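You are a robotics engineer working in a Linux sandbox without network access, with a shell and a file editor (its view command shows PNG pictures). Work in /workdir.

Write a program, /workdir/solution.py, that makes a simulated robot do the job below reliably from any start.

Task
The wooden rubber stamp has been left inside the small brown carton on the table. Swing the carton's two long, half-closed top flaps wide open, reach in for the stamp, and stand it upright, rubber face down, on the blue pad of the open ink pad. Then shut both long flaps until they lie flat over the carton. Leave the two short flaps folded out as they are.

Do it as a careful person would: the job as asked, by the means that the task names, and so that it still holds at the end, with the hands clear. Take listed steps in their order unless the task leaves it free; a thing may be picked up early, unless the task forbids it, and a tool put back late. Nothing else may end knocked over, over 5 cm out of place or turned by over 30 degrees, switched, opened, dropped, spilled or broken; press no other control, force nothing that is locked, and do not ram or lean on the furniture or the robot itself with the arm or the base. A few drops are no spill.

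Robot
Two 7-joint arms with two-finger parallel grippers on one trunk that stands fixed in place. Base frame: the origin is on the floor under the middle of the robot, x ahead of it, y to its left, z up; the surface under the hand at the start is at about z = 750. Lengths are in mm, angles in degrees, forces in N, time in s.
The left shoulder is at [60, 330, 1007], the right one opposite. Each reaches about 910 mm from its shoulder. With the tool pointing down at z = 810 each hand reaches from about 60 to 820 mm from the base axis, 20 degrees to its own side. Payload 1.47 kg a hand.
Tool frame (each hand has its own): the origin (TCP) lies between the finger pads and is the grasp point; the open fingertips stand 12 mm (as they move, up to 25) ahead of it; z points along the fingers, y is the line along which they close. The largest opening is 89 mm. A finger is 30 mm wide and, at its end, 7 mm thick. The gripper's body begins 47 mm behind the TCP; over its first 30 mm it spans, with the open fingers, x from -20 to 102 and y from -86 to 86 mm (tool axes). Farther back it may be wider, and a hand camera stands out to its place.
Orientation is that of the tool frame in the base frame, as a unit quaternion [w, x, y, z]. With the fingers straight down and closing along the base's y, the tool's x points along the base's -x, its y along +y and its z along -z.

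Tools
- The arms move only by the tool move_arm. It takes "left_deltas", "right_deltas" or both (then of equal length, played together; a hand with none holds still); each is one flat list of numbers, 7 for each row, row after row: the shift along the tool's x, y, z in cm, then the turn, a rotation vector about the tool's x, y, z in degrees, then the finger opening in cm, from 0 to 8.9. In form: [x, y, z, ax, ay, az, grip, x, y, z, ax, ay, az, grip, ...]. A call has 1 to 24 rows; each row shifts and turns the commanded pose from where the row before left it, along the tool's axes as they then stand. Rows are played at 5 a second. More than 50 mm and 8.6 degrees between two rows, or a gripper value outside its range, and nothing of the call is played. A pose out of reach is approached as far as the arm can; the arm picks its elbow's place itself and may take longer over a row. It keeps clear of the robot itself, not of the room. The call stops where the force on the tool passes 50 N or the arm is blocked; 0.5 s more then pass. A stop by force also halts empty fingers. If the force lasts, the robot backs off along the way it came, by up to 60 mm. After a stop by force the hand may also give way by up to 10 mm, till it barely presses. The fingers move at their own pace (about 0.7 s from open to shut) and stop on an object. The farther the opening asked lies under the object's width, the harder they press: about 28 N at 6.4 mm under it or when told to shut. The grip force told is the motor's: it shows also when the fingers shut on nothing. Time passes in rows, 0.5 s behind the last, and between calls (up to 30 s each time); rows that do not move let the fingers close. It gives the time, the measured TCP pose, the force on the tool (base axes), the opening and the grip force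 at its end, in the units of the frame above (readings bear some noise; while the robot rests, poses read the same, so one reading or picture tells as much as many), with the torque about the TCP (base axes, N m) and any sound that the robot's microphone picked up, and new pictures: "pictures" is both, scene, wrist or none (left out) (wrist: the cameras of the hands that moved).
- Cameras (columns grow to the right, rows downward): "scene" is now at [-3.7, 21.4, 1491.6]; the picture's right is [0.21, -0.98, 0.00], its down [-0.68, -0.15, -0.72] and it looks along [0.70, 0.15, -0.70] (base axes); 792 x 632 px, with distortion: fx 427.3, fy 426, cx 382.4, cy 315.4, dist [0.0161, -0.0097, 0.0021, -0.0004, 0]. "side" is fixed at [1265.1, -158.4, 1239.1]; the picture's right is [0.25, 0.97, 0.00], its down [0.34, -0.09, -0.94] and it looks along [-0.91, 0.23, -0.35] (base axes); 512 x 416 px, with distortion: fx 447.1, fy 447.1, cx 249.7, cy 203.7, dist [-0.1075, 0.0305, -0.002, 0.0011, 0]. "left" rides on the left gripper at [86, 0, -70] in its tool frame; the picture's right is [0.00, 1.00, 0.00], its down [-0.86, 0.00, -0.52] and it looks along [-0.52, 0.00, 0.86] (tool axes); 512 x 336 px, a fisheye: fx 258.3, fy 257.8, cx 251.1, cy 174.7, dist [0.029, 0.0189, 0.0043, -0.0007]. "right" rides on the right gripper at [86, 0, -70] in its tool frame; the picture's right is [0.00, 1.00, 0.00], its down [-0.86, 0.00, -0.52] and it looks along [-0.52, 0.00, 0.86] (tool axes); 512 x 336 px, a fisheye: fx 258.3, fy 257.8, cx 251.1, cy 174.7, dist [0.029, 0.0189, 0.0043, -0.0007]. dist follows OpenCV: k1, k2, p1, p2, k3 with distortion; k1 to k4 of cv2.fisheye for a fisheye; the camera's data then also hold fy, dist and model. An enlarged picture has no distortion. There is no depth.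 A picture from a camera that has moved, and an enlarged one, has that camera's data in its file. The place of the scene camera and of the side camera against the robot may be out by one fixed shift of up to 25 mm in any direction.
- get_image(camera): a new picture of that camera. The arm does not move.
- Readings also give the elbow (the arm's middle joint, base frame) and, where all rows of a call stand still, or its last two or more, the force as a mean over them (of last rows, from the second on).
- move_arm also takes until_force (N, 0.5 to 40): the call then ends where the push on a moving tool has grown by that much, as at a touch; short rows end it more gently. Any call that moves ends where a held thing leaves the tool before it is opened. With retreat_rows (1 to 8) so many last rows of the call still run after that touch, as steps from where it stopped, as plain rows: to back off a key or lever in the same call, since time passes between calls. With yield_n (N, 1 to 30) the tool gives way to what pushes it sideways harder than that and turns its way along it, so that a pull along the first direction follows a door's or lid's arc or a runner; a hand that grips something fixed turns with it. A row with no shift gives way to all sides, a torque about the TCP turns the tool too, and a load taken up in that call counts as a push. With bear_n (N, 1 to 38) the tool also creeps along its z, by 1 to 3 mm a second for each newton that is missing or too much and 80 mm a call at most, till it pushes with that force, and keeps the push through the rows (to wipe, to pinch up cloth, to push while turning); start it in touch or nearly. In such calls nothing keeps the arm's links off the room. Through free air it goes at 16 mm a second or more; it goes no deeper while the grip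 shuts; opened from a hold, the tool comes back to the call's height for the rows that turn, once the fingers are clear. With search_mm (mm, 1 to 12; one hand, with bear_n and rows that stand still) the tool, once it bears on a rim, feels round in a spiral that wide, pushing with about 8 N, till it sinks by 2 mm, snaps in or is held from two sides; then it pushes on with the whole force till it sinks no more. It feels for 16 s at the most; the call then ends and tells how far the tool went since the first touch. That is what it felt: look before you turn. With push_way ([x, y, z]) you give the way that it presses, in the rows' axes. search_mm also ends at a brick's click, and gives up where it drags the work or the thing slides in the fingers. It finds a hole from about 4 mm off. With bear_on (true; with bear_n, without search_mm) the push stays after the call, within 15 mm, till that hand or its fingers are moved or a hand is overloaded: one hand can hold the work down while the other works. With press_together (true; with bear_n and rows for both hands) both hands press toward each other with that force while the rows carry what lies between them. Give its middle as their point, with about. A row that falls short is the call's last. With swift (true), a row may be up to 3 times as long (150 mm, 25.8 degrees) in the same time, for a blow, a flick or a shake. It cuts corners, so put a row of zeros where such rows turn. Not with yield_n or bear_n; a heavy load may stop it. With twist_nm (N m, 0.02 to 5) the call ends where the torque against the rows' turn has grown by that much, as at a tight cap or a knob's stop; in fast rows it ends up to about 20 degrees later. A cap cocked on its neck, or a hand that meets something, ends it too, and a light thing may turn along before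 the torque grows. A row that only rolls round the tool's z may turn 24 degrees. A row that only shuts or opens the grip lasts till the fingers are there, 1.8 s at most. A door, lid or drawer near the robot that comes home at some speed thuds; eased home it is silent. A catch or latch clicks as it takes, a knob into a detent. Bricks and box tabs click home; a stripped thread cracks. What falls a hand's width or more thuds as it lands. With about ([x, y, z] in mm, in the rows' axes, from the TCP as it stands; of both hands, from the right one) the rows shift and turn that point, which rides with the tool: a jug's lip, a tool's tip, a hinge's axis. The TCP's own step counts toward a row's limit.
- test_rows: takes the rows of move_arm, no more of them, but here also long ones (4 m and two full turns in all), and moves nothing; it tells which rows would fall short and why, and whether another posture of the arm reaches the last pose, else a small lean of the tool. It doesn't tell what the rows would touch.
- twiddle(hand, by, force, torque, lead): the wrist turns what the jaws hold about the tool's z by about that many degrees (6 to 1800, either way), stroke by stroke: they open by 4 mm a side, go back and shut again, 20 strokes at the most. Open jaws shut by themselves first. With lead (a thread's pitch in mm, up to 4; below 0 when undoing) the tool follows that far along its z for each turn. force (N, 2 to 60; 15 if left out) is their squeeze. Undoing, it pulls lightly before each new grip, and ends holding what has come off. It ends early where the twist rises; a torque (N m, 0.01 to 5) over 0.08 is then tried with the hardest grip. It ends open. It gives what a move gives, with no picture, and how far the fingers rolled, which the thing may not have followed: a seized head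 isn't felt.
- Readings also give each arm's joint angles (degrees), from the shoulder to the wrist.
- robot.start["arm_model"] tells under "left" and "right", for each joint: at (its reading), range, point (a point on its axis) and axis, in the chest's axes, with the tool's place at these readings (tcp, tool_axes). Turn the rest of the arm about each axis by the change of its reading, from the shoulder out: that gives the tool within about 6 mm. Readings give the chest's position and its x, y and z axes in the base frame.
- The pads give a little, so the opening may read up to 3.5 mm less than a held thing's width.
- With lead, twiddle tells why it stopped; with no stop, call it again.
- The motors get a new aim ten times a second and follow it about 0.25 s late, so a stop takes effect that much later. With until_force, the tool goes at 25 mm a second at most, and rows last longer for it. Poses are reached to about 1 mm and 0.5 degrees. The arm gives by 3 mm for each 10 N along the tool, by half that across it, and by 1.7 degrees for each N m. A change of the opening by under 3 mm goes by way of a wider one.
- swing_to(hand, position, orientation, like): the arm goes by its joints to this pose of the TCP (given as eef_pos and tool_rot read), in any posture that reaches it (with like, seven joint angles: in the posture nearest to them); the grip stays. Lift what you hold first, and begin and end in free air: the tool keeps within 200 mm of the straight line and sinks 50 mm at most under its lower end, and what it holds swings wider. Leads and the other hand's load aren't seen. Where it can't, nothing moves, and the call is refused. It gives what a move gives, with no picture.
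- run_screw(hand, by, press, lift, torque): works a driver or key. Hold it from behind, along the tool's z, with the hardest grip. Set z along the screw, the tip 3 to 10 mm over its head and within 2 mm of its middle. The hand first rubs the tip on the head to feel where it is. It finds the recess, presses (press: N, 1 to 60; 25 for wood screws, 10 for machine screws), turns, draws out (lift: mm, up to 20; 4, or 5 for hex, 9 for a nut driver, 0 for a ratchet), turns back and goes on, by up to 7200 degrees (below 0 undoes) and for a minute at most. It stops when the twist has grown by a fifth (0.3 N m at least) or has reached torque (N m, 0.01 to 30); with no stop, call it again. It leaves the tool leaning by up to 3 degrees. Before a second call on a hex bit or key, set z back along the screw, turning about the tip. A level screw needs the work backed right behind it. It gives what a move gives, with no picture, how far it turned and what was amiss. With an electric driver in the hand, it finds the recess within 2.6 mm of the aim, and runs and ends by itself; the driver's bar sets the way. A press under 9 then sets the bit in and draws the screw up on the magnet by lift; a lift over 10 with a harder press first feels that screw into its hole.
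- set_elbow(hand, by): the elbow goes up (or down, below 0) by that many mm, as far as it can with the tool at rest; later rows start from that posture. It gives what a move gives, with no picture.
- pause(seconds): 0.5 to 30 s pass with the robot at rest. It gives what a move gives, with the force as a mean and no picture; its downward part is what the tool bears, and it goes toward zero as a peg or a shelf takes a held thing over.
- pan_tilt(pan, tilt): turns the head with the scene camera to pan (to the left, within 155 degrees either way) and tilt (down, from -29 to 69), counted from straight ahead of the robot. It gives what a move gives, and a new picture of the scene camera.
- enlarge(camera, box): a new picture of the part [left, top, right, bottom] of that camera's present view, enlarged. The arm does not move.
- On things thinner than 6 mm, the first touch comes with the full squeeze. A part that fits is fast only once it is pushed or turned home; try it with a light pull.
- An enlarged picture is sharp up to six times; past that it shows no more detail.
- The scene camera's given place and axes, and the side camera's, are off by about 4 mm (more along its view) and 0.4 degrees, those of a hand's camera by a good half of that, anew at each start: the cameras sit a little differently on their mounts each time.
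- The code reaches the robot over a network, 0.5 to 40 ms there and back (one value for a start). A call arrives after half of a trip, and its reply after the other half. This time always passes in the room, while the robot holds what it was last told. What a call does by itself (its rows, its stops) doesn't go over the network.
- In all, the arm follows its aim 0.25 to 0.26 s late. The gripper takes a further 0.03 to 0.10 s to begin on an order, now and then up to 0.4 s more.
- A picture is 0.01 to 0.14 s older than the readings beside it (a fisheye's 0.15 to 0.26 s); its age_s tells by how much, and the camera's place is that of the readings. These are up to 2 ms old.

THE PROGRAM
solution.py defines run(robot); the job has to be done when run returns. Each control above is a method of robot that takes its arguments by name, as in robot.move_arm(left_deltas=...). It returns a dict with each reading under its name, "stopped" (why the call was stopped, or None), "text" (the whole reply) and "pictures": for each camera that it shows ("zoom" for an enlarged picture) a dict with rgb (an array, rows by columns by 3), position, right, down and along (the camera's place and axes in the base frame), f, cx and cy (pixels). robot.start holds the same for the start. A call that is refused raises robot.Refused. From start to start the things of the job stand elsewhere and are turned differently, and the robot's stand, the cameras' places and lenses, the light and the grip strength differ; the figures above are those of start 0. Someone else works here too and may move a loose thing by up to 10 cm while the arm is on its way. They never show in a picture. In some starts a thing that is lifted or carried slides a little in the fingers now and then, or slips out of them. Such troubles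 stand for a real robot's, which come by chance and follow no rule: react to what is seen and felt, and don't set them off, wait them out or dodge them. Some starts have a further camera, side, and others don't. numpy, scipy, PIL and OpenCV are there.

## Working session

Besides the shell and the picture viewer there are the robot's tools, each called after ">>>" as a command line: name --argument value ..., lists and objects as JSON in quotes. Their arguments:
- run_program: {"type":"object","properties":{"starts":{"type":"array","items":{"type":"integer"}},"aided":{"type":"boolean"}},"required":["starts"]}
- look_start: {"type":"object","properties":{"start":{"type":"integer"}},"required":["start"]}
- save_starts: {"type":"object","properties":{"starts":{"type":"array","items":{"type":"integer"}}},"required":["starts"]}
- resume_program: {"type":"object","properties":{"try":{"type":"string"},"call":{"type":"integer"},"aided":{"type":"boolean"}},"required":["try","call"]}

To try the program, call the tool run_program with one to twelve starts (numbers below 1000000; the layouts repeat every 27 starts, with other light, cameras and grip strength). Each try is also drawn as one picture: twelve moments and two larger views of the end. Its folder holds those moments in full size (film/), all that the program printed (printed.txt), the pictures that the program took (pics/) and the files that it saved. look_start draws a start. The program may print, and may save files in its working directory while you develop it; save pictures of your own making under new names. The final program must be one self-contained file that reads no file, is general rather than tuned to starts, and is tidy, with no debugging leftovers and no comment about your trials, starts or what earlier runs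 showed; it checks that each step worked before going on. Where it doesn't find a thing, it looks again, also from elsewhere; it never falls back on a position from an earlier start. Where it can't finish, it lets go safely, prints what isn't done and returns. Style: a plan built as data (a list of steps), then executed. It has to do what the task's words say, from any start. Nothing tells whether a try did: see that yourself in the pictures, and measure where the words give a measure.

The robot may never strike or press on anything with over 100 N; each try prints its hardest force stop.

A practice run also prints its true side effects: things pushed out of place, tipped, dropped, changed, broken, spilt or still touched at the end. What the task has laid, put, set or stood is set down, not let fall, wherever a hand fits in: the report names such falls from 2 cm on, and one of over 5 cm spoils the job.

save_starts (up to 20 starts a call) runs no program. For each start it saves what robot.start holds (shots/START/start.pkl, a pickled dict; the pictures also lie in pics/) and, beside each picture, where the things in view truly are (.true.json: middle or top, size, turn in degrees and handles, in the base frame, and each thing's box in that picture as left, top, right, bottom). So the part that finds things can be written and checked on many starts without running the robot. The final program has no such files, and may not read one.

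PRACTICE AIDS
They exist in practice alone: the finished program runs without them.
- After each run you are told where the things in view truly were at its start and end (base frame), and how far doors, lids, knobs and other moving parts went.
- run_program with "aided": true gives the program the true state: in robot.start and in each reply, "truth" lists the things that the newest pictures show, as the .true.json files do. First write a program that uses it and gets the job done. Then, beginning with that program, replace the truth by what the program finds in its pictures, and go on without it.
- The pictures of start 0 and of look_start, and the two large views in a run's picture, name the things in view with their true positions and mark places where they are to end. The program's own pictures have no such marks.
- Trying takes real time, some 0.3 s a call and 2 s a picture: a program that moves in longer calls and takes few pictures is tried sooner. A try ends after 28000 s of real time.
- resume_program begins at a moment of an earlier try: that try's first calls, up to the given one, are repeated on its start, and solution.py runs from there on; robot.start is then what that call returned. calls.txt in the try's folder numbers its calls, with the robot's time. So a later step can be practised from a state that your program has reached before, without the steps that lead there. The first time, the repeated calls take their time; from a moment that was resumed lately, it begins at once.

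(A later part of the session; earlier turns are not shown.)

>>> run_program --starts '[893562,214663,145146,990338,907500,835500,755221]'

```text
start 893562: the program ran to its end; ended at 228 s after 158 calls; force stops 0; side effects: none; picture: runs/047_start893562/film.png
truly, at the start (base frame, mm): small carton front flap middle [600.0, -199.0, 911.0], turned to 42.0 degrees (shut 0.0, open 170.0); small carton back flap middle [600.0, -81.0, 911.0], turned to 42.0 degrees (shut 0.0, open 170.0); rubber stamp middle [600.0, -140.0, 790.0], turned -90.0 degrees; ink pad top [484.0, 165.0, 764.0], turned -99.0 degrees; small carton left flap middle [435.0, -140.0, 880.0], turned to 170.0 degrees (shut 0.0, open 170.0); top blue notebook cover middle [406.0, 413.0, 912.0], turned to -0.0 degrees (shut 0.0, open 178.0); notebook middle [406.0, 411.0, 909.0], turned -86.0 degrees; notebook middle [403.0, 407.0, 903.0], turned -87.0 degrees; notebook middle [398.0, 405.0, 896.0], turned -86.0 degrees; notebook middle [401.0, 400.0, 890.0], turned -86.0 degrees; small carton middle [600.0, -140.0, 815.0], turned 0.0 degrees; notebook middle [401.0, 398.0, 883.0], turned -85.0 degrees; notebook middle [402.0, 395.0, 877.0], turned -85.0 degrees; wire nippers middle [370.0, 185.0, 754.0], turned -94.0 degrees; blue nipper grip middle [404.0, 180.0, 754.0], turned to 22.0 degrees (shut 22.0, open 0.0); notebook middle [403.0, 394.0, 870.0], turned -86.0 degrees
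truly, at the end (base frame, mm): small carton front flap middle [600.0, -187.0, 882.0], turned to -0.0 degrees (shut 0.0, open 170.0); small carton back flap middle [601.0, -95.0, 882.0], turned to -0.0 degrees (shut 0.0, open 170.0); rubber stamp middle [477.0, 163.0, 800.0], turned -98.0 degrees; ink pad top [484.0, 165.0, 764.0], turned -99.0 degrees; small carton left flap middle [436.0, -141.0, 880.0], turned to 170.0 degrees (shut 0.0, open 170.0); ink pad middle [520.0, 159.0, 758.0], turned -99.0 degrees; notebook middle [406.0, 411.0, 909.0], turned -86.0 degrees; top blue notebook cover middle [406.0, 413.0, 912.0], turned to -0.0 degrees (shut 0.0, open 178.0); notebook middle [403.0, 407.0, 903.0], turned -87.0 degrees; notebook middle [401.0, 400.0, 890.0], turned -86.0 degrees; notebook middle [398.0, 405.0, 896.0], turned -86.0 degrees; notebook middle [401.0, 398.0, 883.0], turned -85.0 degrees; notebook middle [402.0, 395.0, 877.0], turned -85.0 degrees; notebook middle [403.0, 394.0, 870.0], turned -86.0 degrees; blue nipper grip middle [404.0, 180.0, 754.0], turned to 22.0 degrees (shut 22.0, open 0.0); notebook middle [401.0, 390.0, 864.0], turned -86.0 degrees
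truly, parts that move: small carton front flap turns from 0 (shut) to 170 (open) degrees: 42 at the start, -0 to 166.8 on the way, -0 at the end; small carton back flap turns from 0 (shut) to 170 (open) degrees: 42 at the start, -0 to 165.4 on the way, -0 at the end; small carton left flap turns from 0 (shut) to 170 (open) degrees: 170 at the start, 170 to 170 on the way, 170 at the end; top blue notebook cover turns from 0 (shut) to 178 (open) degrees: -0 at the start, -0 to -0 on the way, -0 at the end; blue nipper grip turns from 22 (shut) to 0 (open) degrees: 22 at the start, 22 to 22 on the way, 22 at the end; small carton right flap turns from 0 (shut) to 170 (open) degrees: 170 at the start, 170 to 170 on the way, 170 at the end; red nipper grip turns from 22 (shut) to 0 (open) degrees: 22 at the start, 22 to 22 on the way, 22 at the end; top pink notebook cover turns from 0 (shut) to 178 (open) degrees: -0 at the start, -0 to -0 on the way, -0 at the end
Done.

start 214663: the program ran to its end; ended at 221 s after 154 calls; force stops 0; side effects: none; picture: runs/047_start214663/film.png
truly, at the start (base frame, mm): small carton front flap middle [650.0, -149.0, 911.0], turned to 42.0 degrees (shut 0.0, open 170.0); small carton back flap middle [650.0, -31.0, 911.0], turned to 42.0 degrees (shut 0.0, open 170.0); rubber stamp middle [650.0, -90.0, 790.0], turned -90.0 degrees; ink pad top [662.0, 301.0, 764.0], turned 91.0 degrees; small carton left flap middle [485.0, -90.0, 880.0], turned to 170.0 degrees (shut 0.0, open 170.0); wire nippers middle [420.0, 235.0, 754.0], turned -94.0 degrees; blue nipper grip middle [454.0, 230.0, 754.0], turned to 22.0 degrees (shut 22.0, open 0.0); notebook middle [453.0, 457.0, 903.0], turned -87.0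 degrees; notebook middle [456.0, 461.0, 909.0], turned -86.0 degrees; top blue notebook cover middle [456.0, 463.0, 912.0], turned to -0.0 degrees (shut 0.0, open 178.0); notebook middle [451.0, 450.0, 890.0], turned -86.0 degrees; notebook middle [448.0, 455.0, 896.0], turned -86.0 degrees; notebook middle [451.0, 448.0, 883.0], turned -85.0 degrees; notebook middle [452.0, 445.0, 877.0], turned -85.0 degrees; notebook middle [453.0, 444.0, 870.0], turned -86.0 degrees; notebook middle [451.0, 440.0, 864.0], turned -86.0 degrees
truly, at the end (base frame, mm): small carton front flap middle [650.0, -135.0, 882.0], turned to -0.0 degrees (shut 0.0, open 170.0); small carton back flap middle [650.0, -43.0, 882.0], turned to -0.0 degrees (shut 0.0, open 170.0); rubber stamp middle [661.0, 299.0, 800.0], turned -79.0 degrees; ink pad top [662.0, 301.0, 764.0], turned 91.0 degrees; small carton left flap middle [485.0, -90.0, 880.0], turned to 170.0 degrees (shut 0.0, open 170.0); top blue notebook cover middle [456.0, 463.0, 912.0], turned to -0.0 degrees (shut 0.0, open 178.0); notebook middle [456.0, 461.0, 909.0], turned -86.0 degrees; notebook middle [453.0, 457.0, 903.0], turned -87.0 degrees; notebook middle [451.0, 450.0, 890.0], turned -86.0 degrees; notebook middle [448.0, 455.0, 896.0], turned -86.0 degrees; notebook middle [451.0, 448.0, 883.0], turned -85.0 degrees; notebook middle [452.0, 445.0, 877.0], turned -85.0 degrees; notebook middle [453.0, 444.0, 870.0], turned -86.0 degrees; notebook middle [451.0, 440.0, 864.0], turned -86.0 degrees; notebook middle [453.0, 439.0, 857.0], turned -85.0 degrees; ink pad middle [626.0, 300.0, 758.0], turned 91.0 degrees
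truly, parts that move: small carton front flap turns from 0 (shut) to 170 (open) degrees: 42 at the start, -0 to 165.8 on the way, -0 at the end; small carton back flap turns from 0 (shut) to 170 (open) degrees: 42 at the start, -0 to 166.4 on the way, -0 at the end; small carton left flap turns from 0 (shut) to 170 (open) degrees: 170 at the start, 170 to 170 on the way, 170 at the end; blue nipper grip turns from 22 (shut) to 0 (open) degrees: 22 at the start, 22 to 22 on the way, 22 at the end; top blue notebook cover turns from 0 (shut) to 178 (open) degrees: -0 at the start, -0 to -0 on the way, -0 at the end; small carton right flap turns from 0 (shut) to 170 (open) degrees: 170 at the start, 170 to 170 on the way, 170 at the end; red nipper grip turns from 22 (shut) to 0 (open) degrees: 22 at the start, 22 to 22 on the way, 22 at the end; top pink notebook cover turns from 0 (shut) to 178 (open) degrees: -0 at the start, -0 to -0 on the way, -0 at the end
Done.

start 145146: the program ran to its end; ended at 216 s after 154 calls; force stops 0; side effects: none; picture: runs/047_start145146/film.png
truly, at the start (base frame, mm): small carton front flap middle [650.0, -99.0, 911.0], turned to 42.0 degrees (shut 0.0, open 170.0); small carton back flap middle [650.0, 19.0, 911.0], turned to 42.0 degrees (shut 0.0, open 170.0); rubber stamp middle [650.0, -40.0, 790.0], turned -90.0 degrees; ink pad top [682.0, 162.0, 764.0], turned -86.0 degrees; small carton left flap middle [485.0, -40.0, 880.0], turned to 170.0 degrees (shut 0.0, open 170.0); wire nippers middle [420.0, 285.0, 754.0], turned -94.0 degrees; blue nipper grip middle [454.0, 280.0, 754.0], turned to 22.0 degrees (shut 22.0, open 0.0); small carton middle [650.0, -40.0, 815.0], turned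 0.0 degrees; notebook middle [453.0, 507.0, 903.0], turned -87.0 degrees; top blue notebook cover middle [456.0, 513.0, 912.0], turned to -0.0 degrees (shut 0.0, open 178.0); notebook middle [456.0, 511.0, 909.0], turned -86.0 degrees; notebook middle [448.0, 505.0, 896.0], turned -86.0 degrees; notebook middle [451.0, 500.0, 890.0], turned -86.0 degrees; notebook middle [451.0, 498.0, 883.0], turned -85.0 degrees; notebook middle [452.0, 495.0, 877.0], turned -85.0 degrees; notebook middle [453.0, 494.0, 870.0], turned -86.0 degrees
truly, at the end (base frame, mm): small carton front flap middle [650.0, -87.0, 882.0], turned to -0.0 degrees (shut 0.0, open 170.0); small carton back flap middle [650.0, 5.0, 882.0], turned to -0.0 degrees (shut 0.0, open 170.0); rubber stamp middle [685.0, 160.0, 800.0], turned -85.0 degrees; ink pad top [682.0, 161.0, 764.0], turned -86.0 degrees; small carton left flap middle [485.0, -42.0, 880.0], turned to 170.0 degrees (shut 0.0, open 170.0); ink pad middle [718.0, 164.0, 758.0], turned -86.0 degrees; small carton right flap middle [814.0, -41.0, 880.0], turned to 170.0 degrees (shut 0.0, open 170.0); small carton middle [650.0, -41.0, 815.0], turned 0.0 degrees; blue nipper grip middle [454.0, 280.0, 754.0], turned to 22.0 degrees (shut 22.0, open 0.0); wire nippers middle [707.0, -305.0, 754.0], turned 180.0 degrees; wire nippers middle [420.0, 285.0, 754.0], turned -94.0 degrees; red nipper grip middle [704.0, -339.0, 754.0], turned to 22.0 degrees (shut 22.0, open 0.0); duster middle [818.0, 403.0, 754.0]; notebook middle [456.0, 511.0, 909.0], turned -86.0 degrees; notebook middle [451.0, 500.0, 890.0], turned -86.0 degrees; top blue notebook cover middle [456.0, 513.0, 912.0], turned to -0.0 degrees (shut 0.0, open 178.0)
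truly, parts that move: small carton front flap turns from 0 (shut) to 170 (open) degrees: 42 at the start, -0 to 167 on the way, -0 at the end; small carton back flap turns from 0 (shut) to 170 (open) degrees: 42 at the start, -0 to 165 on the way, -0 at the end; small carton left flap turns from 0 (shut) to 170 (open) degrees: 170 at the start, 170 to 170 on the way, 170 at the end; blue nipper grip turns from 22 (shut) to 0 (open) degrees: 22 at the start, 22 to 22 on the way, 22 at the end; top blue notebook cover turns from 0 (shut) to 178 (open) degrees: -0 at the start, -0 to -0 on the way, -0 at the end; small carton right flap turns from 0 (shut) to 170 (open) degrees: 170 at the start, 170 to 170 on the way, 170 at the end; red nipper grip turns from 22 (shut) to 0 (open) degrees: 22 at the start, 22 to 22 on the way, 22 at the end; top pink notebook cover turns from 0 (shut) to 178 (open) degrees: -0 at the start, -0 to -0 on the way, -0 at the end
Done.

start 990338: the program ran to its end; ended at 223 s after 157 calls; force stops 0; side effects: none; picture: runs/047_start990338/film.png
truly, at the start (base frame, mm): small carton front flap middle [650.0, -99.0, 911.0], turned to 42.0 degrees (shut 0.0, open 170.0); small carton back flap middle [650.0, 19.0, 911.0], turned to 42.0 degrees (shut 0.0, open 170.0); rubber stamp middle [650.0, -40.0, 790.0], turned -90.0 degrees; ink pad top [612.0, 367.0, 764.0], turned -38.0 degrees; small carton left flap middle [485.0, -40.0, 880.0], turned to 170.0 degrees (shut 0.0, open 170.0); wire nippers middle [420.0, 285.0, 754.0], turned -94.0 degrees; blue nipper grip middle [454.0, 280.0, 754.0], turned to 22.0 degrees (shut 22.0, open 0.0)
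truly, at the end (base frame, mm): small carton front flap middle [649.0, -85.0, 882.0], turned to -0.0 degrees (shut 0.0, open 170.0); small carton back flap middle [649.0, 7.0, 882.0], turned to -0.0 degrees (shut 0.0, open 170.0); rubber stamp middle [611.0, 369.0, 800.0], turned -37.0 degrees; ink pad top [612.0, 367.0, 764.0], turned -38.0 degrees; top blue notebook cover middle [456.0, 513.0, 912.0], turned to -0.0 degrees (shut 0.0, open 178.0); notebook middle [456.0, 511.0, 909.0], turned -86.0 degrees; notebook middle [453.0, 507.0, 903.0], turned -87.0 degrees; notebook middle [448.0, 505.0, 896.0], turned -86.0 degrees; notebook middle [451.0, 500.0, 890.0], turned -86.0 degrees; notebook middle [451.0, 498.0, 883.0], turned -85.0 degrees; notebook middle [452.0, 495.0, 877.0], turned -85.0 degrees; notebook middle [453.0, 494.0, 870.0], turned -86.0 degrees; notebook middle [451.0, 490.0, 864.0], turned -86.0 degrees; notebook middle [453.0, 489.0, 857.0], turned -85.0 degrees; notebook middle [450.0, 484.0, 851.0], turned -85.0 degrees; notebook middle [451.0, 484.0, 844.0], turned -86.0 degrees
truly, parts that move: small carton front flap turns from 0 (shut) to 170 (open) degrees: 42 at the start, -0 to 166.3 on the way, -0 at the end; small carton back flap turns from 0 (shut) to 170 (open) degrees: 42 at the start, -0 to 165.9 on the way, -0 at the end; small carton left flap turns from 0 (shut) to 170 (open) degrees: 170 at the start, 170 to 170 on the way, 170 at the end; blue nipper grip turns from 22 (shut) to 0 (open) degrees: 22 at the start, 22 to 22 on the way, 22 at the end; top blue notebook cover turns from 0 (shut) to 178 (open) degrees: -0 at the start, -0 to -0 on the way, -0 at the end; small carton right flap turns from 0 (shut) to 170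 (open) degrees: 170 at the start, 170 to 170 on the way, 170 at the end; red nipper grip turns from 22 (shut) to 0 (open) degrees: 22 at the start, 22 to 22 on the way, 22 at the end; top pink notebook cover turns from 0 (shut) to 178 (open) degrees: -0 at the start, -0 to -0 on the way, -0 at the end
Done.

start 907500: the program ran to its end; ended at 239 s after 157 calls; force stops 0; side effects: none; picture: runs/047_start907500/film.png
truly, at the start (base frame, mm): small carton front flap middle [650.0, -99.0, 911.0], turned to 42.0 degrees (shut 0.0, open 170.0); small carton back flap middle [650.0, 19.0, 911.0], turned to 42.0 degrees (shut 0.0, open 170.0); rubber stamp middle [650.0, -40.0, 790.0], turned -90.0 degrees; ink pad top [736.0, 177.0, 764.0], turned 116.0 degrees; small carton left flap middle [485.0, -40.0, 880.0], turned to 170.0 degrees (shut 0.0, open 170.0); wire nippers middle [420.0, 285.0, 754.0], turned -94.0 degrees; blue nipper grip middle [454.0, 280.0, 754.0], turned to 22.0 degrees (shut 22.0, open 0.0); wire offcut middle [384.0, 332.0, 754.0], turned -30.0 degrees; small carton middle [650.0, -40.0, 815.0], turned 0.0 degrees; wire offcut middle [388.0, 345.0, 754.0], turned -80.0 degrees; wire offcut middle [380.0, 360.0, 754.0], turned 30.0 degrees; wire offcut middle [396.0, 359.0, 754.0], turned -15.0 degrees
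truly, at the end (base frame, mm): small carton front flap middle [650.0, -84.0, 882.0], turned to -0.0 degrees (shut 0.0, open 170.0); small carton back flap middle [650.0, 8.0, 882.0], turned to -0.0 degrees (shut 0.0, open 170.0); rubber stamp middle [736.0, 175.0, 800.0], turned -74.0 degrees; ink pad top [736.0, 177.0, 764.0], turned 116.0 degrees; small carton left flap middle [485.0, -38.0, 880.0], turned to 170.0 degrees (shut 0.0, open 170.0); ink pad middle [703.0, 161.0, 758.0], turned 116.0 degrees; small carton right flap middle [814.0, -39.0, 880.0], turned to 170.0 degrees (shut 0.0, open 170.0); small carton middle [650.0, -38.0, 815.0], turned 0.0 degrees; wire nippers middle [707.0, -305.0, 754.0], turned 180.0 degrees; duster middle [818.0, 403.0, 754.0]; blue nipper grip middle [454.0, 280.0, 754.0], turned to 22.0 degrees (shut 22.0, open 0.0); red nipper grip middle [704.0, -339.0, 754.0], turned to 22.0 degrees (shut 22.0, open 0.0); wire nippers middle [420.0, 285.0, 754.0], turned -94.0 degrees; top pink notebook cover middle [725.0, -439.0, 783.0], turned to -0.0 degrees (shut 0.0, open 178.0); notebook middle [456.0, 511.0, 909.0], turned -86.0 degrees; top blue notebook cover middle [456.0, 513.0, 912.0], turned to -0.0 degrees (shut 0.0, open 178.0)
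truly, parts that move: small carton front flap turns from 0 (shut) to 170 (open) degrees: 42 at the start, -0 to 165.4 on the way, -0 at the end; small carton back flap turns from 0 (shut) to 170 (open) degrees: 42 at the start, -0 to 165.9 on the way, -0 at the end; small carton left flap turns from 0 (shut) to 170 (open) degrees: 170 at the start, 170 to 170 on the way, 170 at the end; blue nipper grip turns from 22 (shut) to 0 (open) degrees: 22 at the start, 22 to 22 on the way, 22 at the end; top blue notebook cover turns from 0 (shut) to 178 (open) degrees: -0 at the start, -0 to -0 on the way, -0 at the end; small carton right flap turns from 0 (shut) to 170 (open) degrees: 170 at the start, 170 to 170 on the way, 170 at the end; red nipper grip turns from 22 (shut) to 0 (open) degrees: 22 at the start, 22 to 22 on the way, 22 at the end; top pink notebook cover turns from 0 (shut) to 178 (open) degrees: -0 at the start, -0 to -0 on the way, -0 at the end
Done.

start 835500: the program ran to its end; ended at 218 s after 154 calls; force stops 0; side effects: none; picture: runs/047_start835500/film.png
truly, at the start (base frame, mm): small carton front flap middle [650.0, -99.0, 911.0], turned to 42.0 degrees (shut 0.0, open 170.0); small carton back flap middle [650.0, 19.0, 911.0], turned to 42.0 degrees (shut 0.0, open 170.0); rubber stamp middle [650.0, -40.0, 790.0], turned -90.0 degrees; ink pad top [581.0, 238.0, 764.0], turned -161.0 degrees; small carton left flap middle [485.0, -40.0, 880.0], turned to 170.0 degrees (shut 0.0, open 170.0); wire nippers middle [420.0, 285.0, 754.0], turned -94.0 degrees; blue nipper grip middle [454.0, 280.0, 754.0], turned to 22.0 degrees (shut 22.0, open 0.0); ink pad middle [593.0, 204.0, 758.0], turned -161.0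 degrees; notebook middle [451.0, 500.0, 890.0], turned -86.0 degrees; notebook middle [448.0, 505.0, 896.0], turned -86.0 degrees; notebook middle [453.0, 507.0, 903.0], turned -87.0 degrees; notebook middle [456.0, 511.0, 909.0], turned -86.0 degrees; notebook middle [451.0, 498.0, 883.0], turned -85.0 degrees; top blue notebook cover middle [456.0, 513.0, 912.0], turned to -0.0 degrees (shut 0.0, open 178.0); notebook middle [452.0, 495.0, 877.0], turned -85.0 degrees; notebook middle [451.0, 490.0, 864.0], turned -86.0 degrees
truly, at the end (base frame, mm): small carton front flap middle [650.0, -87.0, 882.0], turned to -0.0 degrees (shut 0.0, open 170.0); small carton back flap middle [650.0, 5.0, 882.0], turned to -0.0 degrees (shut 0.0, open 170.0); rubber stamp middle [580.0, 239.0, 800.0], turned -162.0 degrees; ink pad top [581.0, 238.0, 764.0], turned -161.0 degrees; small carton left flap middle [485.0, -42.0, 880.0], turned to 170.0 degrees (shut 0.0, open 170.0); ink pad middle [593.0, 204.0, 758.0], turned -161.0 degrees; blue nipper grip middle [454.0, 280.0, 754.0], turned to 22.0 degrees (shut 22.0, open 0.0); notebook middle [456.0, 511.0, 909.0], turned -86.0 degrees; top blue notebook cover middle [456.0, 513.0, 912.0], turned to -0.0 degrees (shut 0.0, open 178.0); notebook middle [453.0, 507.0, 903.0], turned -87.0 degrees; notebook middle [451.0, 500.0, 890.0], turned -86.0 degrees; notebook middle [448.0, 505.0, 896.0], turned -86.0 degrees; notebook middle [451.0, 498.0, 883.0], turned -85.0 degrees; notebook middle [452.0, 495.0, 877.0], turned -85.0 degrees; wire nippers middle [420.0, 285.0, 754.0], turned -94.0 degrees; notebook middle [453.0, 494.0, 870.0], turned -86.0 degrees
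truly, parts that move: small carton front flap turns from 0 (shut) to 170 (open) degrees: 42 at the start, -0 to 166.7 on the way, -0 at the end; small carton back flap turns from 0 (shut) to 170 (open) degrees: 42 at the start, -0 to 166.9 on the way, -0 at the end; small carton left flap turns from 0 (shut) to 170 (open) degrees: 170 at the start, 170 to 170 on the way, 170 at the end; blue nipper grip turns from 22 (shut) to 0 (open) degrees: 22 at the start, 22 to 22 on the way, 22 at the end; top blue notebook cover turns from 0 (shut) to 178 (open) degrees: -0 at the start, -0 to -0 on the way, -0 at the end; small carton right flap turns from 0 (shut) to 170 (open) degrees: 170 at the start, 170 to 170 on the way, 170 at the end; red nipper grip turns from 22 (shut) to 0 (open) degrees: 22 at the start, 22 to 22 on the way, 22 at the end; top pink notebook cover turns from 0 (shut) to 178 (open) degrees: -0 at the start, -0 to -0 on the way, -0 at the end
Done.

start 755221: the program ran to its end; ended at 219 s after 153 calls; force stops 0; side effects: none; picture: runs/047_start755221/film.png
truly, at the start (base frame, mm): small carton front flap middle [650.0, -149.0, 911.0], turned to 42.0 degrees (shut 0.0, open 170.0); small carton back flap middle [650.0, -31.0, 911.0], turned to 42.0 degrees (shut 0.0, open 170.0); rubber stamp middle [650.0, -90.0, 790.0], turned -90.0 degrees; ink pad top [623.0, 218.0, 764.0], turned -82.0 degrees; small carton left flap middle [485.0, -90.0, 880.0], turned to 170.0 degrees (shut 0.0, open 170.0); wire nippers middle [420.0, 235.0, 754.0], turned -94.0 degrees; blue nipper grip middle [454.0, 230.0, 754.0], turned to 22.0 degrees (shut 22.0, open 0.0); wire offcut middle [388.0, 295.0, 754.0], turned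 -80.0 degrees; notebook middle [453.0, 457.0, 903.0], turned -87.0 degrees; top blue notebook cover middle [456.0, 463.0, 912.0], turned to -0.0 degrees (shut 0.0, open 178.0); notebook middle [456.0, 461.0, 909.0], turned -86.0 degrees; notebook middle [448.0, 455.0, 896.0], turned -86.0 degrees; notebook middle [451.0, 450.0, 890.0], turned -86.0 degrees; notebook middle [451.0, 448.0, 883.0], turned -85.0 degrees; notebook middle [452.0, 445.0, 877.0], turned -85.0 degrees; notebook middle [453.0, 444.0, 870.0], turned -86.0 degrees
truly, at the end (base frame, mm): small carton front flap middle [650.0, -137.0, 882.0], turned to -0.0 degrees (shut 0.0, open 170.0); small carton back flap middle [650.0, -45.0, 882.0], turned to -0.0 degrees (shut 0.0, open 170.0); rubber stamp middle [621.0, 220.0, 800.0], turned -82.0 degrees; ink pad top [624.0, 217.0, 764.0], turned -82.0 degrees; small carton left flap middle [485.0, -90.0, 880.0], turned to 170.0 degrees (shut 0.0, open 170.0); ink pad middle [659.0, 222.0, 758.0], turned -82.0 degrees; notebook middle [456.0, 461.0, 909.0], turned -86.0 degrees; top blue notebook cover middle [456.0, 463.0, 912.0], turned to -0.0 degrees (shut 0.0, open 178.0); notebook middle [453.0, 457.0, 903.0], turned -87.0 degrees; notebook middle [451.0, 450.0, 890.0], turned -86.0 degrees; notebook middle [448.0, 455.0, 896.0], turned -86.0 degrees; notebook middle [451.0, 448.0, 883.0], turned -85.0 degrees; notebook middle [452.0, 445.0, 877.0], turned -85.0 degrees; notebook middle [453.0, 444.0, 870.0], turned -86.0 degrees; notebook middle [451.0, 440.0, 864.0], turned -86.0 degrees; notebook middle [453.0, 439.0, 857.0], turned -85.0 degrees
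truly, parts that move: small carton front flap turns from 0 (shut) to 170 (open) degrees: 42 at the start, -0 to 166.2 on the way, -0 at the end; small carton back flap turns from 0 (shut) to 170 (open) degrees: 42 at the start, -0 to 166 on the way, -0 at the end; small carton left flap turns from 0 (shut) to 170 (open) degrees: 170 at the start, 170 to 170 on the way, 170 at the end; blue nipper grip turns from 22 (shut) to 0 (open) degrees: 22 at the start, 22 to 22 on the way, 22 at the end; top blue notebook cover turns from 0 (shut) to 178 (open) degrees: -0 at the start, -0 to -0 on the way, -0 at the end; small carton right flap turns from 0 (shut) to 170 (open) degrees: 170 at the start, 170 to 170 on the way, 170 at the end; red nipper grip turns from 22 (shut) to 0 (open) degrees: 22 at the start, 22 to 22 on the way, 22 at the end; top pink notebook cover turns from 0 (shut) to 178 (open) degrees: -0 at the start, -0 to -0 on the way, -0 at the end
Done.
```

```bash
cd /workdir; md5sum solution.py; wc -l solution.py
```

```text
e31bac4d787dd5943669d173f5861ece  solution.py
1939 solution.py
```

>>> run_program --starts '[406205,678803,357506,746818,80030,123666]'

```text
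start 406205: the program ran to its end; ended at 219 s after 158 calls; force stops 0; side effects: none; picture: runs/048_start406205/film.png
truly, at the start (base frame, mm): small carton front flap middle [650.0, -149.0, 911.0], turned to 42.0 degrees (shut 0.0, open 170.0); small carton back flap middle [650.0, -31.0, 911.0], turned to 42.0 degrees (shut 0.0, open 170.0); rubber stamp middle [650.0, -90.0, 790.0], turned -90.0 degrees; ink pad top [639.0, 144.0, 764.0], turned 9.0 degrees; small carton left flap middle [485.0, -90.0, 880.0], turned to 170.0 degrees (shut 0.0, open 170.0); wire nippers middle [420.0, 235.0, 754.0], turned -94.0 degrees; blue nipper grip middle [454.0, 230.0, 754.0], turned to 22.0 degrees (shut 22.0, open 0.0); wire offcut middle [388.0, 295.0, 754.0], turned -80.0 degrees; notebook middle [453.0, 457.0, 903.0], turned -87.0 degrees; notebook middle [451.0, 450.0, 890.0], turned -86.0 degrees; notebook middle [448.0, 455.0, 896.0], turned -86.0 degrees; notebook middle [456.0, 461.0, 909.0], turned -86.0 degrees; top blue notebook cover middle [456.0, 463.0, 912.0], turned to -0.0 degrees (shut 0.0, open 178.0); notebook middle [451.0, 448.0, 883.0], turned -85.0 degrees; notebook middle [452.0, 445.0, 877.0], turned -85.0 degrees; notebook middle [453.0, 444.0, 870.0], turned -86.0 degrees
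truly, at the end (base frame, mm): small carton front flap middle [649.0, -134.0, 882.0], turned to -0.0 degrees (shut 0.0, open 170.0); small carton back flap middle [650.0, -42.0, 882.0], turned to -0.0 degrees (shut 0.0, open 170.0); rubber stamp middle [637.0, 144.0, 800.0], turned -169.0 degrees; ink pad top [639.0, 144.0, 764.0], turned 9.0 degrees; small carton left flap middle [485.0, -87.0, 880.0], turned to 170.0 degrees (shut 0.0, open 170.0); ink pad middle [634.0, 179.0, 758.0], turned 9.0 degrees; blue nipper grip middle [454.0, 230.0, 754.0], turned to 22.0 degrees (shut 22.0, open 0.0); small carton middle [650.0, -88.0, 815.0], turned 0.0 degrees; wire nippers middle [420.0, 235.0, 754.0], turned -94.0 degrees; small carton right flap middle [814.0, -89.0, 880.0], turned to 170.0 degrees (shut 0.0, open 170.0); notebook middle [456.0, 461.0, 909.0], turned -86.0 degrees; top blue notebook cover middle [456.0, 463.0, 912.0], turned to -0.0 degrees (shut 0.0, open 178.0); notebook middle [453.0, 457.0, 903.0], turned -87.0 degrees; notebook middle [451.0, 450.0, 890.0], turned -86.0 degrees; notebook middle [452.0, 445.0, 877.0], turned -85.0 degrees; notebook middle [451.0, 448.0, 883.0], turned -85.0 degrees
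truly, parts that move: small carton front flap turns from 0 (shut) to 170 (open) degrees: 42 at the start, -0 to 166.1 on the way, -0 at the end; small carton back flap turns from 0 (shut) to 170 (open) degrees: 42 at the start, -0 to 166.3 on the way, -0 at the end; small carton left flap turns from 0 (shut) to 170 (open) degrees: 170 at the start, 170 to 170 on the way, 170 at the end; blue nipper grip turns from 22 (shut) to 0 (open) degrees: 22 at the start, 22 to 22 on the way, 22 at the end; top blue notebook cover turns from 0 (shut) to 178 (open) degrees: -0 at the start, -0 to -0 on the way, -0 at the end; small carton right flap turns from 0 (shut) to 170 (open) degrees: 170 at the start, 170 to 170 on the way, 170 at the end; red nipper grip turns from 22 (shut) to 0 (open) degrees: 22 at the start, 22 to 22 on the way, 22 at the end; top pink notebook cover turns from 0 (shut) to 178 (open) degrees: -0 at the start, -0 to -0 on the way, -0 at the end
Done.

start 678803: the program ran to its end; ended at 222 s after 158 calls; force stops 0; side effects: none; picture: runs/048_start678803/film.png
truly, at the start (base frame, mm): small carton front flap middle [650.0, -149.0, 911.0], turned to 42.0 degrees (shut 0.0, open 170.0); small carton back flap middle [650.0, -31.0, 911.0], turned to 42.0 degrees (shut 0.0, open 170.0); rubber stamp middle [650.0, -90.0, 790.0], turned -90.0 degrees; ink pad top [606.0, 274.0, 764.0], turned 164.0 degrees; small carton left flap middle [485.0, -90.0, 880.0], turned to 170.0 degrees (shut 0.0, open 170.0); wire nippers middle [420.0, 235.0, 754.0], turned -94.0 degrees; blue nipper grip middle [454.0, 230.0, 754.0], turned to 22.0 degrees (shut 22.0, open 0.0); notebook middle [453.0, 457.0, 903.0], turned -87.0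 degrees; top blue notebook cover middle [456.0, 463.0, 912.0], turned to -0.0 degrees (shut 0.0, open 178.0); notebook middle [456.0, 461.0, 909.0], turned -86.0 degrees; notebook middle [448.0, 455.0, 896.0], turned -86.0 degrees; notebook middle [451.0, 450.0, 890.0], turned -86.0 degrees; notebook middle [451.0, 448.0, 883.0], turned -85.0 degrees; notebook middle [452.0, 445.0, 877.0], turned -85.0 degrees; notebook middle [453.0, 444.0, 870.0], turned -86.0 degrees; notebook middle [451.0, 440.0, 864.0], turned -86.0 degrees
truly, at the end (base frame, mm): small carton front flap middle [649.0, -135.0, 882.0], turned to -0.0 degrees (shut 0.0, open 170.0); small carton back flap middle [650.0, -43.0, 882.0], turned to -0.0 degrees (shut 0.0, open 170.0); rubber stamp middle [606.0, 271.0, 800.0], turned -15.0 degrees; ink pad top [606.0, 274.0, 764.0], turned 164.0 degrees; top blue notebook cover middle [456.0, 463.0, 912.0], turned to -0.0 degrees (shut 0.0, open 178.0); notebook middle [456.0, 461.0, 909.0], turned -86.0 degrees; notebook middle [453.0, 457.0, 903.0], turned -87.0 degrees; notebook middle [451.0, 450.0, 890.0], turned -86.0 degrees; notebook middle [448.0, 455.0, 896.0], turned -86.0 degrees; notebook middle [451.0, 448.0, 883.0], turned -85.0 degrees; notebook middle [452.0, 445.0, 877.0], turned -85.0 degrees; small carton left flap middle [485.0, -89.0, 880.0], turned to 170.0 degrees (shut 0.0, open 170.0); notebook middle [453.0, 444.0, 870.0], turned -86.0 degrees; notebook middle [451.0, 440.0, 864.0], turned -86.0 degrees; notebook middle [453.0, 439.0, 857.0], turned -85.0 degrees; notebook middle [450.0, 434.0, 851.0], turned -85.0 degrees
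truly, parts that move: small carton front flap turns from 0 (shut) to 170 (open) degrees: 42 at the start, -0 to 166.3 on the way, -0 at the end; small carton back flap turns from 0 (shut) to 170 (open) degrees: 42 at the start, -0 to 166.3 on the way, -0 at the end; small carton left flap turns from 0 (shut) to 170 (open) degrees: 170 at the start, 170 to 170 on the way, 170 at the end; blue nipper grip turns from 22 (shut) to 0 (open) degrees: 22 at the start, 22 to 22 on the way, 22 at the end; top blue notebook cover turns from 0 (shut) to 178 (open) degrees: -0 at the start, -0 to -0 on the way, -0 at the end; small carton right flap turns from 0 (shut) to 170 (open) degrees: 170 at the start, 170 to 170 on the way, 170 at the end; red nipper grip turns from 22 (shut) to 0 (open) degrees: 22 at the start, 22 to 22 on the way, 22 at the end; top pink notebook cover turns from 0 (shut) to 178 (open) degrees: -0 at the start, -0 to -0 on the way, -0 at the end
Done.

start 357506: the program ran to its end; ended at 225 s after 157 calls; force stops 0; side effects: none; picture: runs/048_start357506/film.png
truly, at the start (base frame, mm): small carton front flap middle [650.0, -99.0, 911.0], turned to 42.0 degrees (shut 0.0, open 170.0); small carton back flap middle [650.0, 19.0, 911.0], turned to 42.0 degrees (shut 0.0, open 170.0); rubber stamp middle [650.0, -40.0, 790.0], turned -90.0 degrees; ink pad top [658.0, 192.0, 764.0], turned 17.0 degrees; small carton left flap middle [485.0, -40.0, 880.0], turned to 170.0 degrees (shut 0.0, open 170.0); wire nippers middle [420.0, 285.0, 754.0], turned -94.0 degrees; blue nipper grip middle [453.0, 280.0, 754.0], turned to 22.0 degrees (shut 22.0, open 0.0); small carton middle [650.0, -40.0, 815.0], turned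 0.0 degrees
truly, at the end (base frame, mm): small carton front flap middle [650.0, -86.0, 882.0], turned to -0.0 degrees (shut 0.0, open 170.0); small carton back flap middle [650.0, 6.0, 882.0], turned to -0.0 degrees (shut 0.0, open 170.0); rubber stamp middle [660.0, 193.0, 800.0], turned -164.0 degrees; ink pad top [658.0, 192.0, 764.0], turned 17.0 degrees; small carton left flap middle [485.0, -40.0, 880.0], turned to 170.0 degrees (shut 0.0, open 170.0); ink pad middle [647.0, 227.0, 758.0], turned 17.0 degrees; small carton middle [650.0, -40.0, 815.0], turned 0.0 degrees; small carton right flap middle [815.0, -39.0, 880.0], turned to 170.0 degrees (shut 0.0, open 170.0); blue nipper grip middle [453.0, 280.0, 754.0], turned to 22.0 degrees (shut 22.0, open 0.0); wire nippers middle [420.0, 285.0, 754.0], turned -94.0 degrees; notebook middle [456.0, 511.0, 909.0], turned -86.0 degrees; wire nippers middle [707.0, -305.0, 754.0], turned 180.0 degrees; top blue notebook cover middle [456.0, 513.0, 912.0], turned to -0.0 degrees (shut 0.0, open 178.0); notebook middle [453.0, 507.0, 903.0], turned -87.0 degrees; notebook middle [451.0, 500.0, 890.0], turned -86.0 degrees; notebook middle [452.0, 495.0, 877.0], turned -85.0 degrees
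truly, parts that move: small carton front flap turns from 0 (shut) to 170 (open) degrees: 42 at the start, -0 to 166.1 on the way, -0 at the end; small carton back flap turns from 0 (shut) to 170 (open) degrees: 42 at the start, -0 to 165.9 on the way, -0 at the end; small carton left flap turns from 0 (shut) to 170 (open) degrees: 170 at the start, 170 to 170 on the way, 170 at the end; blue nipper grip turns from 22 (shut) to 0 (open) degrees: 22 at the start, 22 to 22 on the way, 22 at the end; top blue notebook cover turns from 0 (shut) to 178 (open) degrees: -0 at the start, -0 to -0 on the way, -0 at the end; small carton right flap turns from 0 (shut) to 170 (open) degrees: 170 at the start, 170 to 170 on the way, 170 at the end; red nipper grip turns from 22 (shut) to 0 (open) degrees: 22 at the start, 22 to 22 on the way, 22 at the end; top pink notebook cover turns from 0 (shut) to 178 (open) degrees: -0 at the start, -0 to -0 on the way, -0 at the end
Done.

start 746818: the program ran to its end; ended at 228 s after 162 calls; force stops 0; side effects: none; picture: runs/048_start746818/film.png
truly, at the start (base frame, mm): small carton front flap middle [600.0, -149.0, 911.0], turned to 42.0 degrees (shut 0.0, open 170.0); small carton back flap middle [600.0, -31.0, 911.0], turned to 42.0 degrees (shut 0.0, open 170.0); rubber stamp middle [600.0, -90.0, 790.0], turned -90.0 degrees; ink pad top [424.0, 100.0, 764.0], turned -93.0 degrees; small carton left flap middle [435.0, -90.0, 880.0], turned to 170.0 degrees (shut 0.0, open 170.0); ink pad middle [460.0, 98.0, 758.0], turned -93.0 degrees; wire nippers middle [370.0, 235.0, 754.0], turned -94.0 degrees; blue nipper grip middle [403.0, 230.0, 754.0], turned to 22.0 degrees (shut 22.0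, open 0.0); wire offcut middle [334.0, 282.0, 754.0], turned -30.0 degrees; small carton middle [600.0, -90.0, 815.0], turned 0.0 degrees; wire offcut middle [338.0, 295.0, 754.0], turned -80.0 degrees; wire offcut middle [346.0, 309.0, 754.0], turned -15.0 degrees; wire offcut middle [330.0, 310.0, 754.0], turned 30.0 degrees; wire offcut middle [340.0, 322.0, 754.0], turned -70.0 degrees; notebook middle [401.0, 450.0, 890.0], turned -86.0 degrees; notebook middle [403.0, 457.0, 903.0], turned -87.0 degrees
truly, at the end (base frame, mm): small carton front flap middle [600.0, -135.0, 882.0], turned to -0.0 degrees (shut 0.0, open 170.0); small carton back flap middle [600.0, -43.0, 882.0], turned to -0.0 degrees (shut 0.0, open 170.0); rubber stamp middle [424.0, 100.0, 800.0], turned -94.0 degrees; ink pad top [424.0, 100.0, 764.0], turned -93.0 degrees; small carton left flap middle [435.0, -88.0, 880.0], turned to 170.0 degrees (shut 0.0, open 170.0); ink pad middle [460.0, 98.0, 758.0], turned -93.0 degrees; wire nippers middle [370.0, 235.0, 754.0], turned -94.0 degrees; blue nipper grip middle [403.0, 230.0, 754.0], turned to 22.0 degrees (shut 22.0, open 0.0); wire offcut middle [334.0, 282.0, 754.0], turned -30.0 degrees; wire offcut middle [338.0, 295.0, 754.0], turned -80.0 degrees; small carton middle [600.0, -89.0, 815.0], turned 0.0 degrees; wire offcut middle [346.0, 309.0, 754.0], turned -15.0 degrees; wire offcut middle [330.0, 310.0, 754.0], turned 30.0 degrees; wire offcut middle [340.0, 322.0, 754.0], turned -70.0 degrees; small carton right flap middle [764.0, -90.0, 880.0], turned to 170.0 degrees (shut 0.0, open 170.0); notebook middle [401.0, 450.0, 890.0], turned -86.0 degrees
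truly, parts that move: small carton front flap turns from 0 (shut) to 170 (open) degrees: 42 at the start, -0 to 165.8 on the way, -0 at the end; small carton back flap turns from 0 (shut) to 170 (open) degrees: 42 at the start, -0 to 166.3 on the way, -0 at the end; small carton left flap turns from 0 (shut) to 170 (open) degrees: 170 at the start, 170 to 170 on the way, 170 at the end; blue nipper grip turns from 22 (shut) to 0 (open) degrees: 22 at the start, 22 to 22 on the way, 22 at the end; top blue notebook cover turns from 0 (shut) to 178 (open) degrees: -0 at the start, -0 to -0 on the way, -0 at the end; small carton right flap turns from 0 (shut) to 170 (open) degrees: 170 at the start, 170 to 170 on the way, 170 at the end; red nipper grip turns from 22 (shut) to 0 (open) degrees: 22 at the start, 22 to 22 on the way, 22 at the end; top pink notebook cover turns from 0 (shut) to 178 (open) degrees: -0 at the start, -0 to -0 on the way, -0 at the end
Done.

start 80030: the program ran to its end; ended at 216 s after 154 calls; force stops 0; side effects: none; picture: runs/048_start80030/film.png
truly, at the start (base frame, mm): small carton front flap middle [600.0, -149.0, 911.0], turned to 42.0 degrees (shut 0.0, open 170.0); small carton back flap middle [600.0, -31.0, 911.0], turned to 42.0 degrees (shut 0.0, open 170.0); rubber stamp middle [600.0, -90.0, 790.0], turned -90.0 degrees; ink pad top [511.0, 247.0, 764.0], turned -117.0 degrees; small carton left flap middle [435.0, -90.0, 880.0], turned to 170.0 degrees (shut 0.0, open 170.0); wire nippers middle [370.0, 235.0, 754.0], turned -94.0 degrees; blue nipper grip middle [404.0, 230.0, 754.0], turned to 22.0 degrees (shut 22.0, open 0.0); top blue notebook cover middle [406.0, 463.0, 912.0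], turned to -0.0 degrees (shut 0.0, open 178.0); notebook middle [406.0, 461.0, 909.0], turned -86.0 degrees; notebook middle [403.0, 457.0, 903.0], turned -87.0 degrees; notebook middle [398.0, 455.0, 896.0], turned -86.0 degrees; notebook middle [401.0, 450.0, 890.0], turned -86.0 degrees; notebook middle [401.0, 448.0, 883.0], turned -85.0 degrees; notebook middle [402.0, 445.0, 877.0], turned -85.0 degrees; notebook middle [403.0, 444.0, 870.0], turned -86.0 degrees; wire offcut middle [338.0, 295.0, 754.0], turned -80.0 degrees
truly, at the end (base frame, mm): small carton front flap middle [601.0, -134.0, 882.0], turned to -0.0 degrees (shut 0.0, open 170.0); small carton back flap middle [601.0, -42.0, 882.0], turned to -0.0 degrees (shut 0.0, open 170.0); rubber stamp middle [514.0, 251.0, 800.0], turned -117.0 degrees; ink pad top [511.0, 247.0, 764.0], turned -117.0 degrees; top blue notebook cover middle [406.0, 463.0, 912.0], turned to -0.0 degrees (shut 0.0, open 178.0); notebook middle [406.0, 461.0, 909.0], turned -86.0 degrees; notebook middle [403.0, 457.0, 903.0], turned -87.0 degrees; small carton left flap middle [436.0, -87.0, 880.0], turned to 170.0 degrees (shut 0.0, open 170.0); notebook middle [401.0, 450.0, 890.0], turned -86.0 degrees; notebook middle [398.0, 455.0, 896.0], turned -86.0 degrees; notebook middle [401.0, 448.0, 883.0], turned -85.0 degrees; notebook middle [402.0, 445.0, 877.0], turned -85.0 degrees; notebook middle [403.0, 444.0, 870.0], turned -86.0 degrees; notebook middle [401.0, 440.0, 864.0], turned -86.0 degrees; ink pad middle [543.0, 231.0, 758.0], turned -117.0 degrees; notebook middle [403.0, 439.0, 857.0], turned -85.0 degrees
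truly, parts that move: small carton front flap turns from 0 (shut) to 170 (open) degrees: 42 at the start, -0 to 166.1 on the way, -0 at the end; small carton back flap turns from 0 (shut) to 170 (open) degrees: 42 at the start, -0 to 165.8 on the way, -0 at the end; small carton left flap turns from 0 (shut) to 170 (open) degrees: 170 at the start, 170 to 170 on the way, 170 at the end; blue nipper grip turns from 22 (shut) to 0 (open) degrees: 22 at the start, 22 to 22 on the way, 22 at the end; top blue notebook cover turns from 0 (shut) to 178 (open) degrees: -0 at the start, -0 to -0 on the way, -0 at the end; small carton right flap turns from 0 (shut) to 170 (open) degrees: 170 at the start, 170 to 170 on the way, 170 at the end; red nipper grip turns from 22 (shut) to 0 (open) degrees: 22 at the start, 22 to 22 on the way, 22 at the end; top pink notebook cover turns from 0 (shut) to 178 (open) degrees: -0 at the start, -0 to -0 on the way, -0 at the end
Done.

start 123666: the program ran to its end; ended at 220 s after 155 calls; force stops 0; side effects: none; picture: runs/048_start123666/film.png
truly, at the start (base frame, mm): small carton front flap middle [650.0, -149.0, 911.0], turned to 42.0 degrees (shut 0.0, open 170.0); small carton back flap middle [650.0, -31.0, 911.0], turned to 42.0 degrees (shut 0.0, open 170.0); rubber stamp middle [650.0, -90.0, 790.0], turned -90.0 degrees; ink pad top [682.0, 198.0, 764.0], turned 1.0 degrees; small carton left flap middle [485.0, -90.0, 880.0], turned to 170.0 degrees (shut 0.0, open 170.0); wire nippers middle [420.0, 235.0, 754.0], turned -94.0 degrees; blue nipper grip middle [454.0, 230.0, 754.0], turned to 22.0 degrees (shut 22.0, open 0.0); notebook middle [451.0, 450.0, 890.0], turned -86.0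 degrees; notebook middle [453.0, 457.0, 903.0], turned -87.0 degrees; notebook middle [448.0, 455.0, 896.0], turned -86.0 degrees; notebook middle [456.0, 461.0, 909.0], turned -86.0 degrees; top blue notebook cover middle [456.0, 463.0, 912.0], turned to -0.0 degrees (shut 0.0, open 178.0); notebook middle [451.0, 448.0, 883.0], turned -85.0 degrees; notebook middle [452.0, 445.0, 877.0], turned -85.0 degrees; notebook middle [451.0, 440.0, 864.0], turned -86.0 degrees; notebook middle [453.0, 444.0, 870.0], turned -86.0 degrees
truly, at the end (base frame, mm): small carton front flap middle [649.0, -136.0, 882.0], turned to -0.0 degrees (shut 0.0, open 170.0); small carton back flap middle [650.0, -44.0, 882.0], turned to -0.0 degrees (shut 0.0, open 170.0); rubber stamp middle [688.0, 204.0, 800.0], turned -175.0 degrees; ink pad top [682.0, 198.0, 764.0], turned 1.0 degrees; small carton left flap middle [485.0, -89.0, 880.0], turned to 170.0 degrees (shut 0.0, open 170.0); ink pad middle [681.0, 234.0, 758.0], turned 1.0 degrees; small carton middle [649.0, -90.0, 815.0], turned 0.0 degrees; notebook middle [456.0, 461.0, 909.0], turned -86.0 degrees; top blue notebook cover middle [456.0, 463.0, 912.0], turned to -0.0 degrees (shut 0.0, open 178.0); notebook middle [453.0, 457.0, 903.0], turned -87.0 degrees; notebook middle [451.0, 450.0, 890.0], turned -86.0 degrees; blue nipper grip middle [454.0, 230.0, 754.0], turned to 22.0 degrees (shut 22.0, open 0.0); notebook middle [451.0, 448.0, 883.0], turned -85.0 degrees; notebook middle [452.0, 445.0, 877.0], turned -85.0 degrees; notebook middle [448.0, 455.0, 896.0], turned -86.0 degrees; notebook middle [453.0, 444.0, 870.0], turned -86.0 degrees
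truly, parts that move: small carton front flap turns from 0 (shut) to 170 (open) degrees: 42 at the start, -0 to 167.2 on the way, -0 at the end; small carton back flap turns from 0 (shut) to 170 (open) degrees: 42 at the start, -0 to 166.1 on the way, -0 at the end; small carton left flap turns from 0 (shut) to 170 (open) degrees: 170 at the start, 170 to 170 on the way, 170 at the end; blue nipper grip turns from 22 (shut) to 0 (open) degrees: 22 at the start, 22 to 22 on the way, 22 at the end; top blue notebook cover turns from 0 (shut) to 178 (open) degrees: -0 at the start, -0 to -0 on the way, -0 at the end; small carton right flap turns from 0 (shut) to 170 (open) degrees: 170 at the start, 170 to 170 on the way, 170 at the end; red nipper grip turns from 22 (shut) to 0 (open) degrees: 22 at the start, 22 to 22 on the way, 22 at the end; top pink notebook cover turns from 0 (shut) to 178 (open) degrees: -0 at the start, -0 to -0 on the way, -0 at the end
Done.
```

```bash
cd /workdir; for d in runs/048_start*; do echo "== $d"; cat $d/printed.txt | head -20; grep -i -c "thud\|slip\|left the\|leaves" $d/calls.txt; done; ls runs/048_start123666 runs/048_start123666/film; ls runs/048_start123666/pics | grep png | tail -40
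```

```text
== runs/048_start123666
Done.
0
== runs/048_start357506
Done.
0
== runs/048_start406205
Done.
0
== runs/048_start678803
Done.
0
== runs/048_start746818
Done.
0
== runs/048_start80030
Done.
0
runs/048_start123666:
calls.txt
film
film.png
pics
printed.txt
solution.py

runs/048_start123666/film:
00_0s.png
01_20s.png
02_37s.png
03_54s.png
04_68s.png
05_89s.png
06_101s.png
07_123s.png
08_138s.png
09_170s.png
10_192s.png
11_220s.png
000_scene.png
000_side.png
004_left.png
005_right.png
010_left.png
011_right.png
015_zoom.png
016_left.png
019_left.png
020_right.png
027_left.png
028_right.png
041_left.png
042_right.png
049_left.png
050_right.png
063_left.png
064_right.png
070_zoom.png
075_left.png
076_right.png
077_zoom.png
080_zoom.png
091_zoom.png
101_zoom.png
107_left.png
108_right.png
120_left.png
121_right.png
135_left.png
136_right.png
143_left.png
144_right.png
155_left.png
156_right.png
163_left.png
164_right.png
175_left.png
176_right.png
179_zoom.png
```

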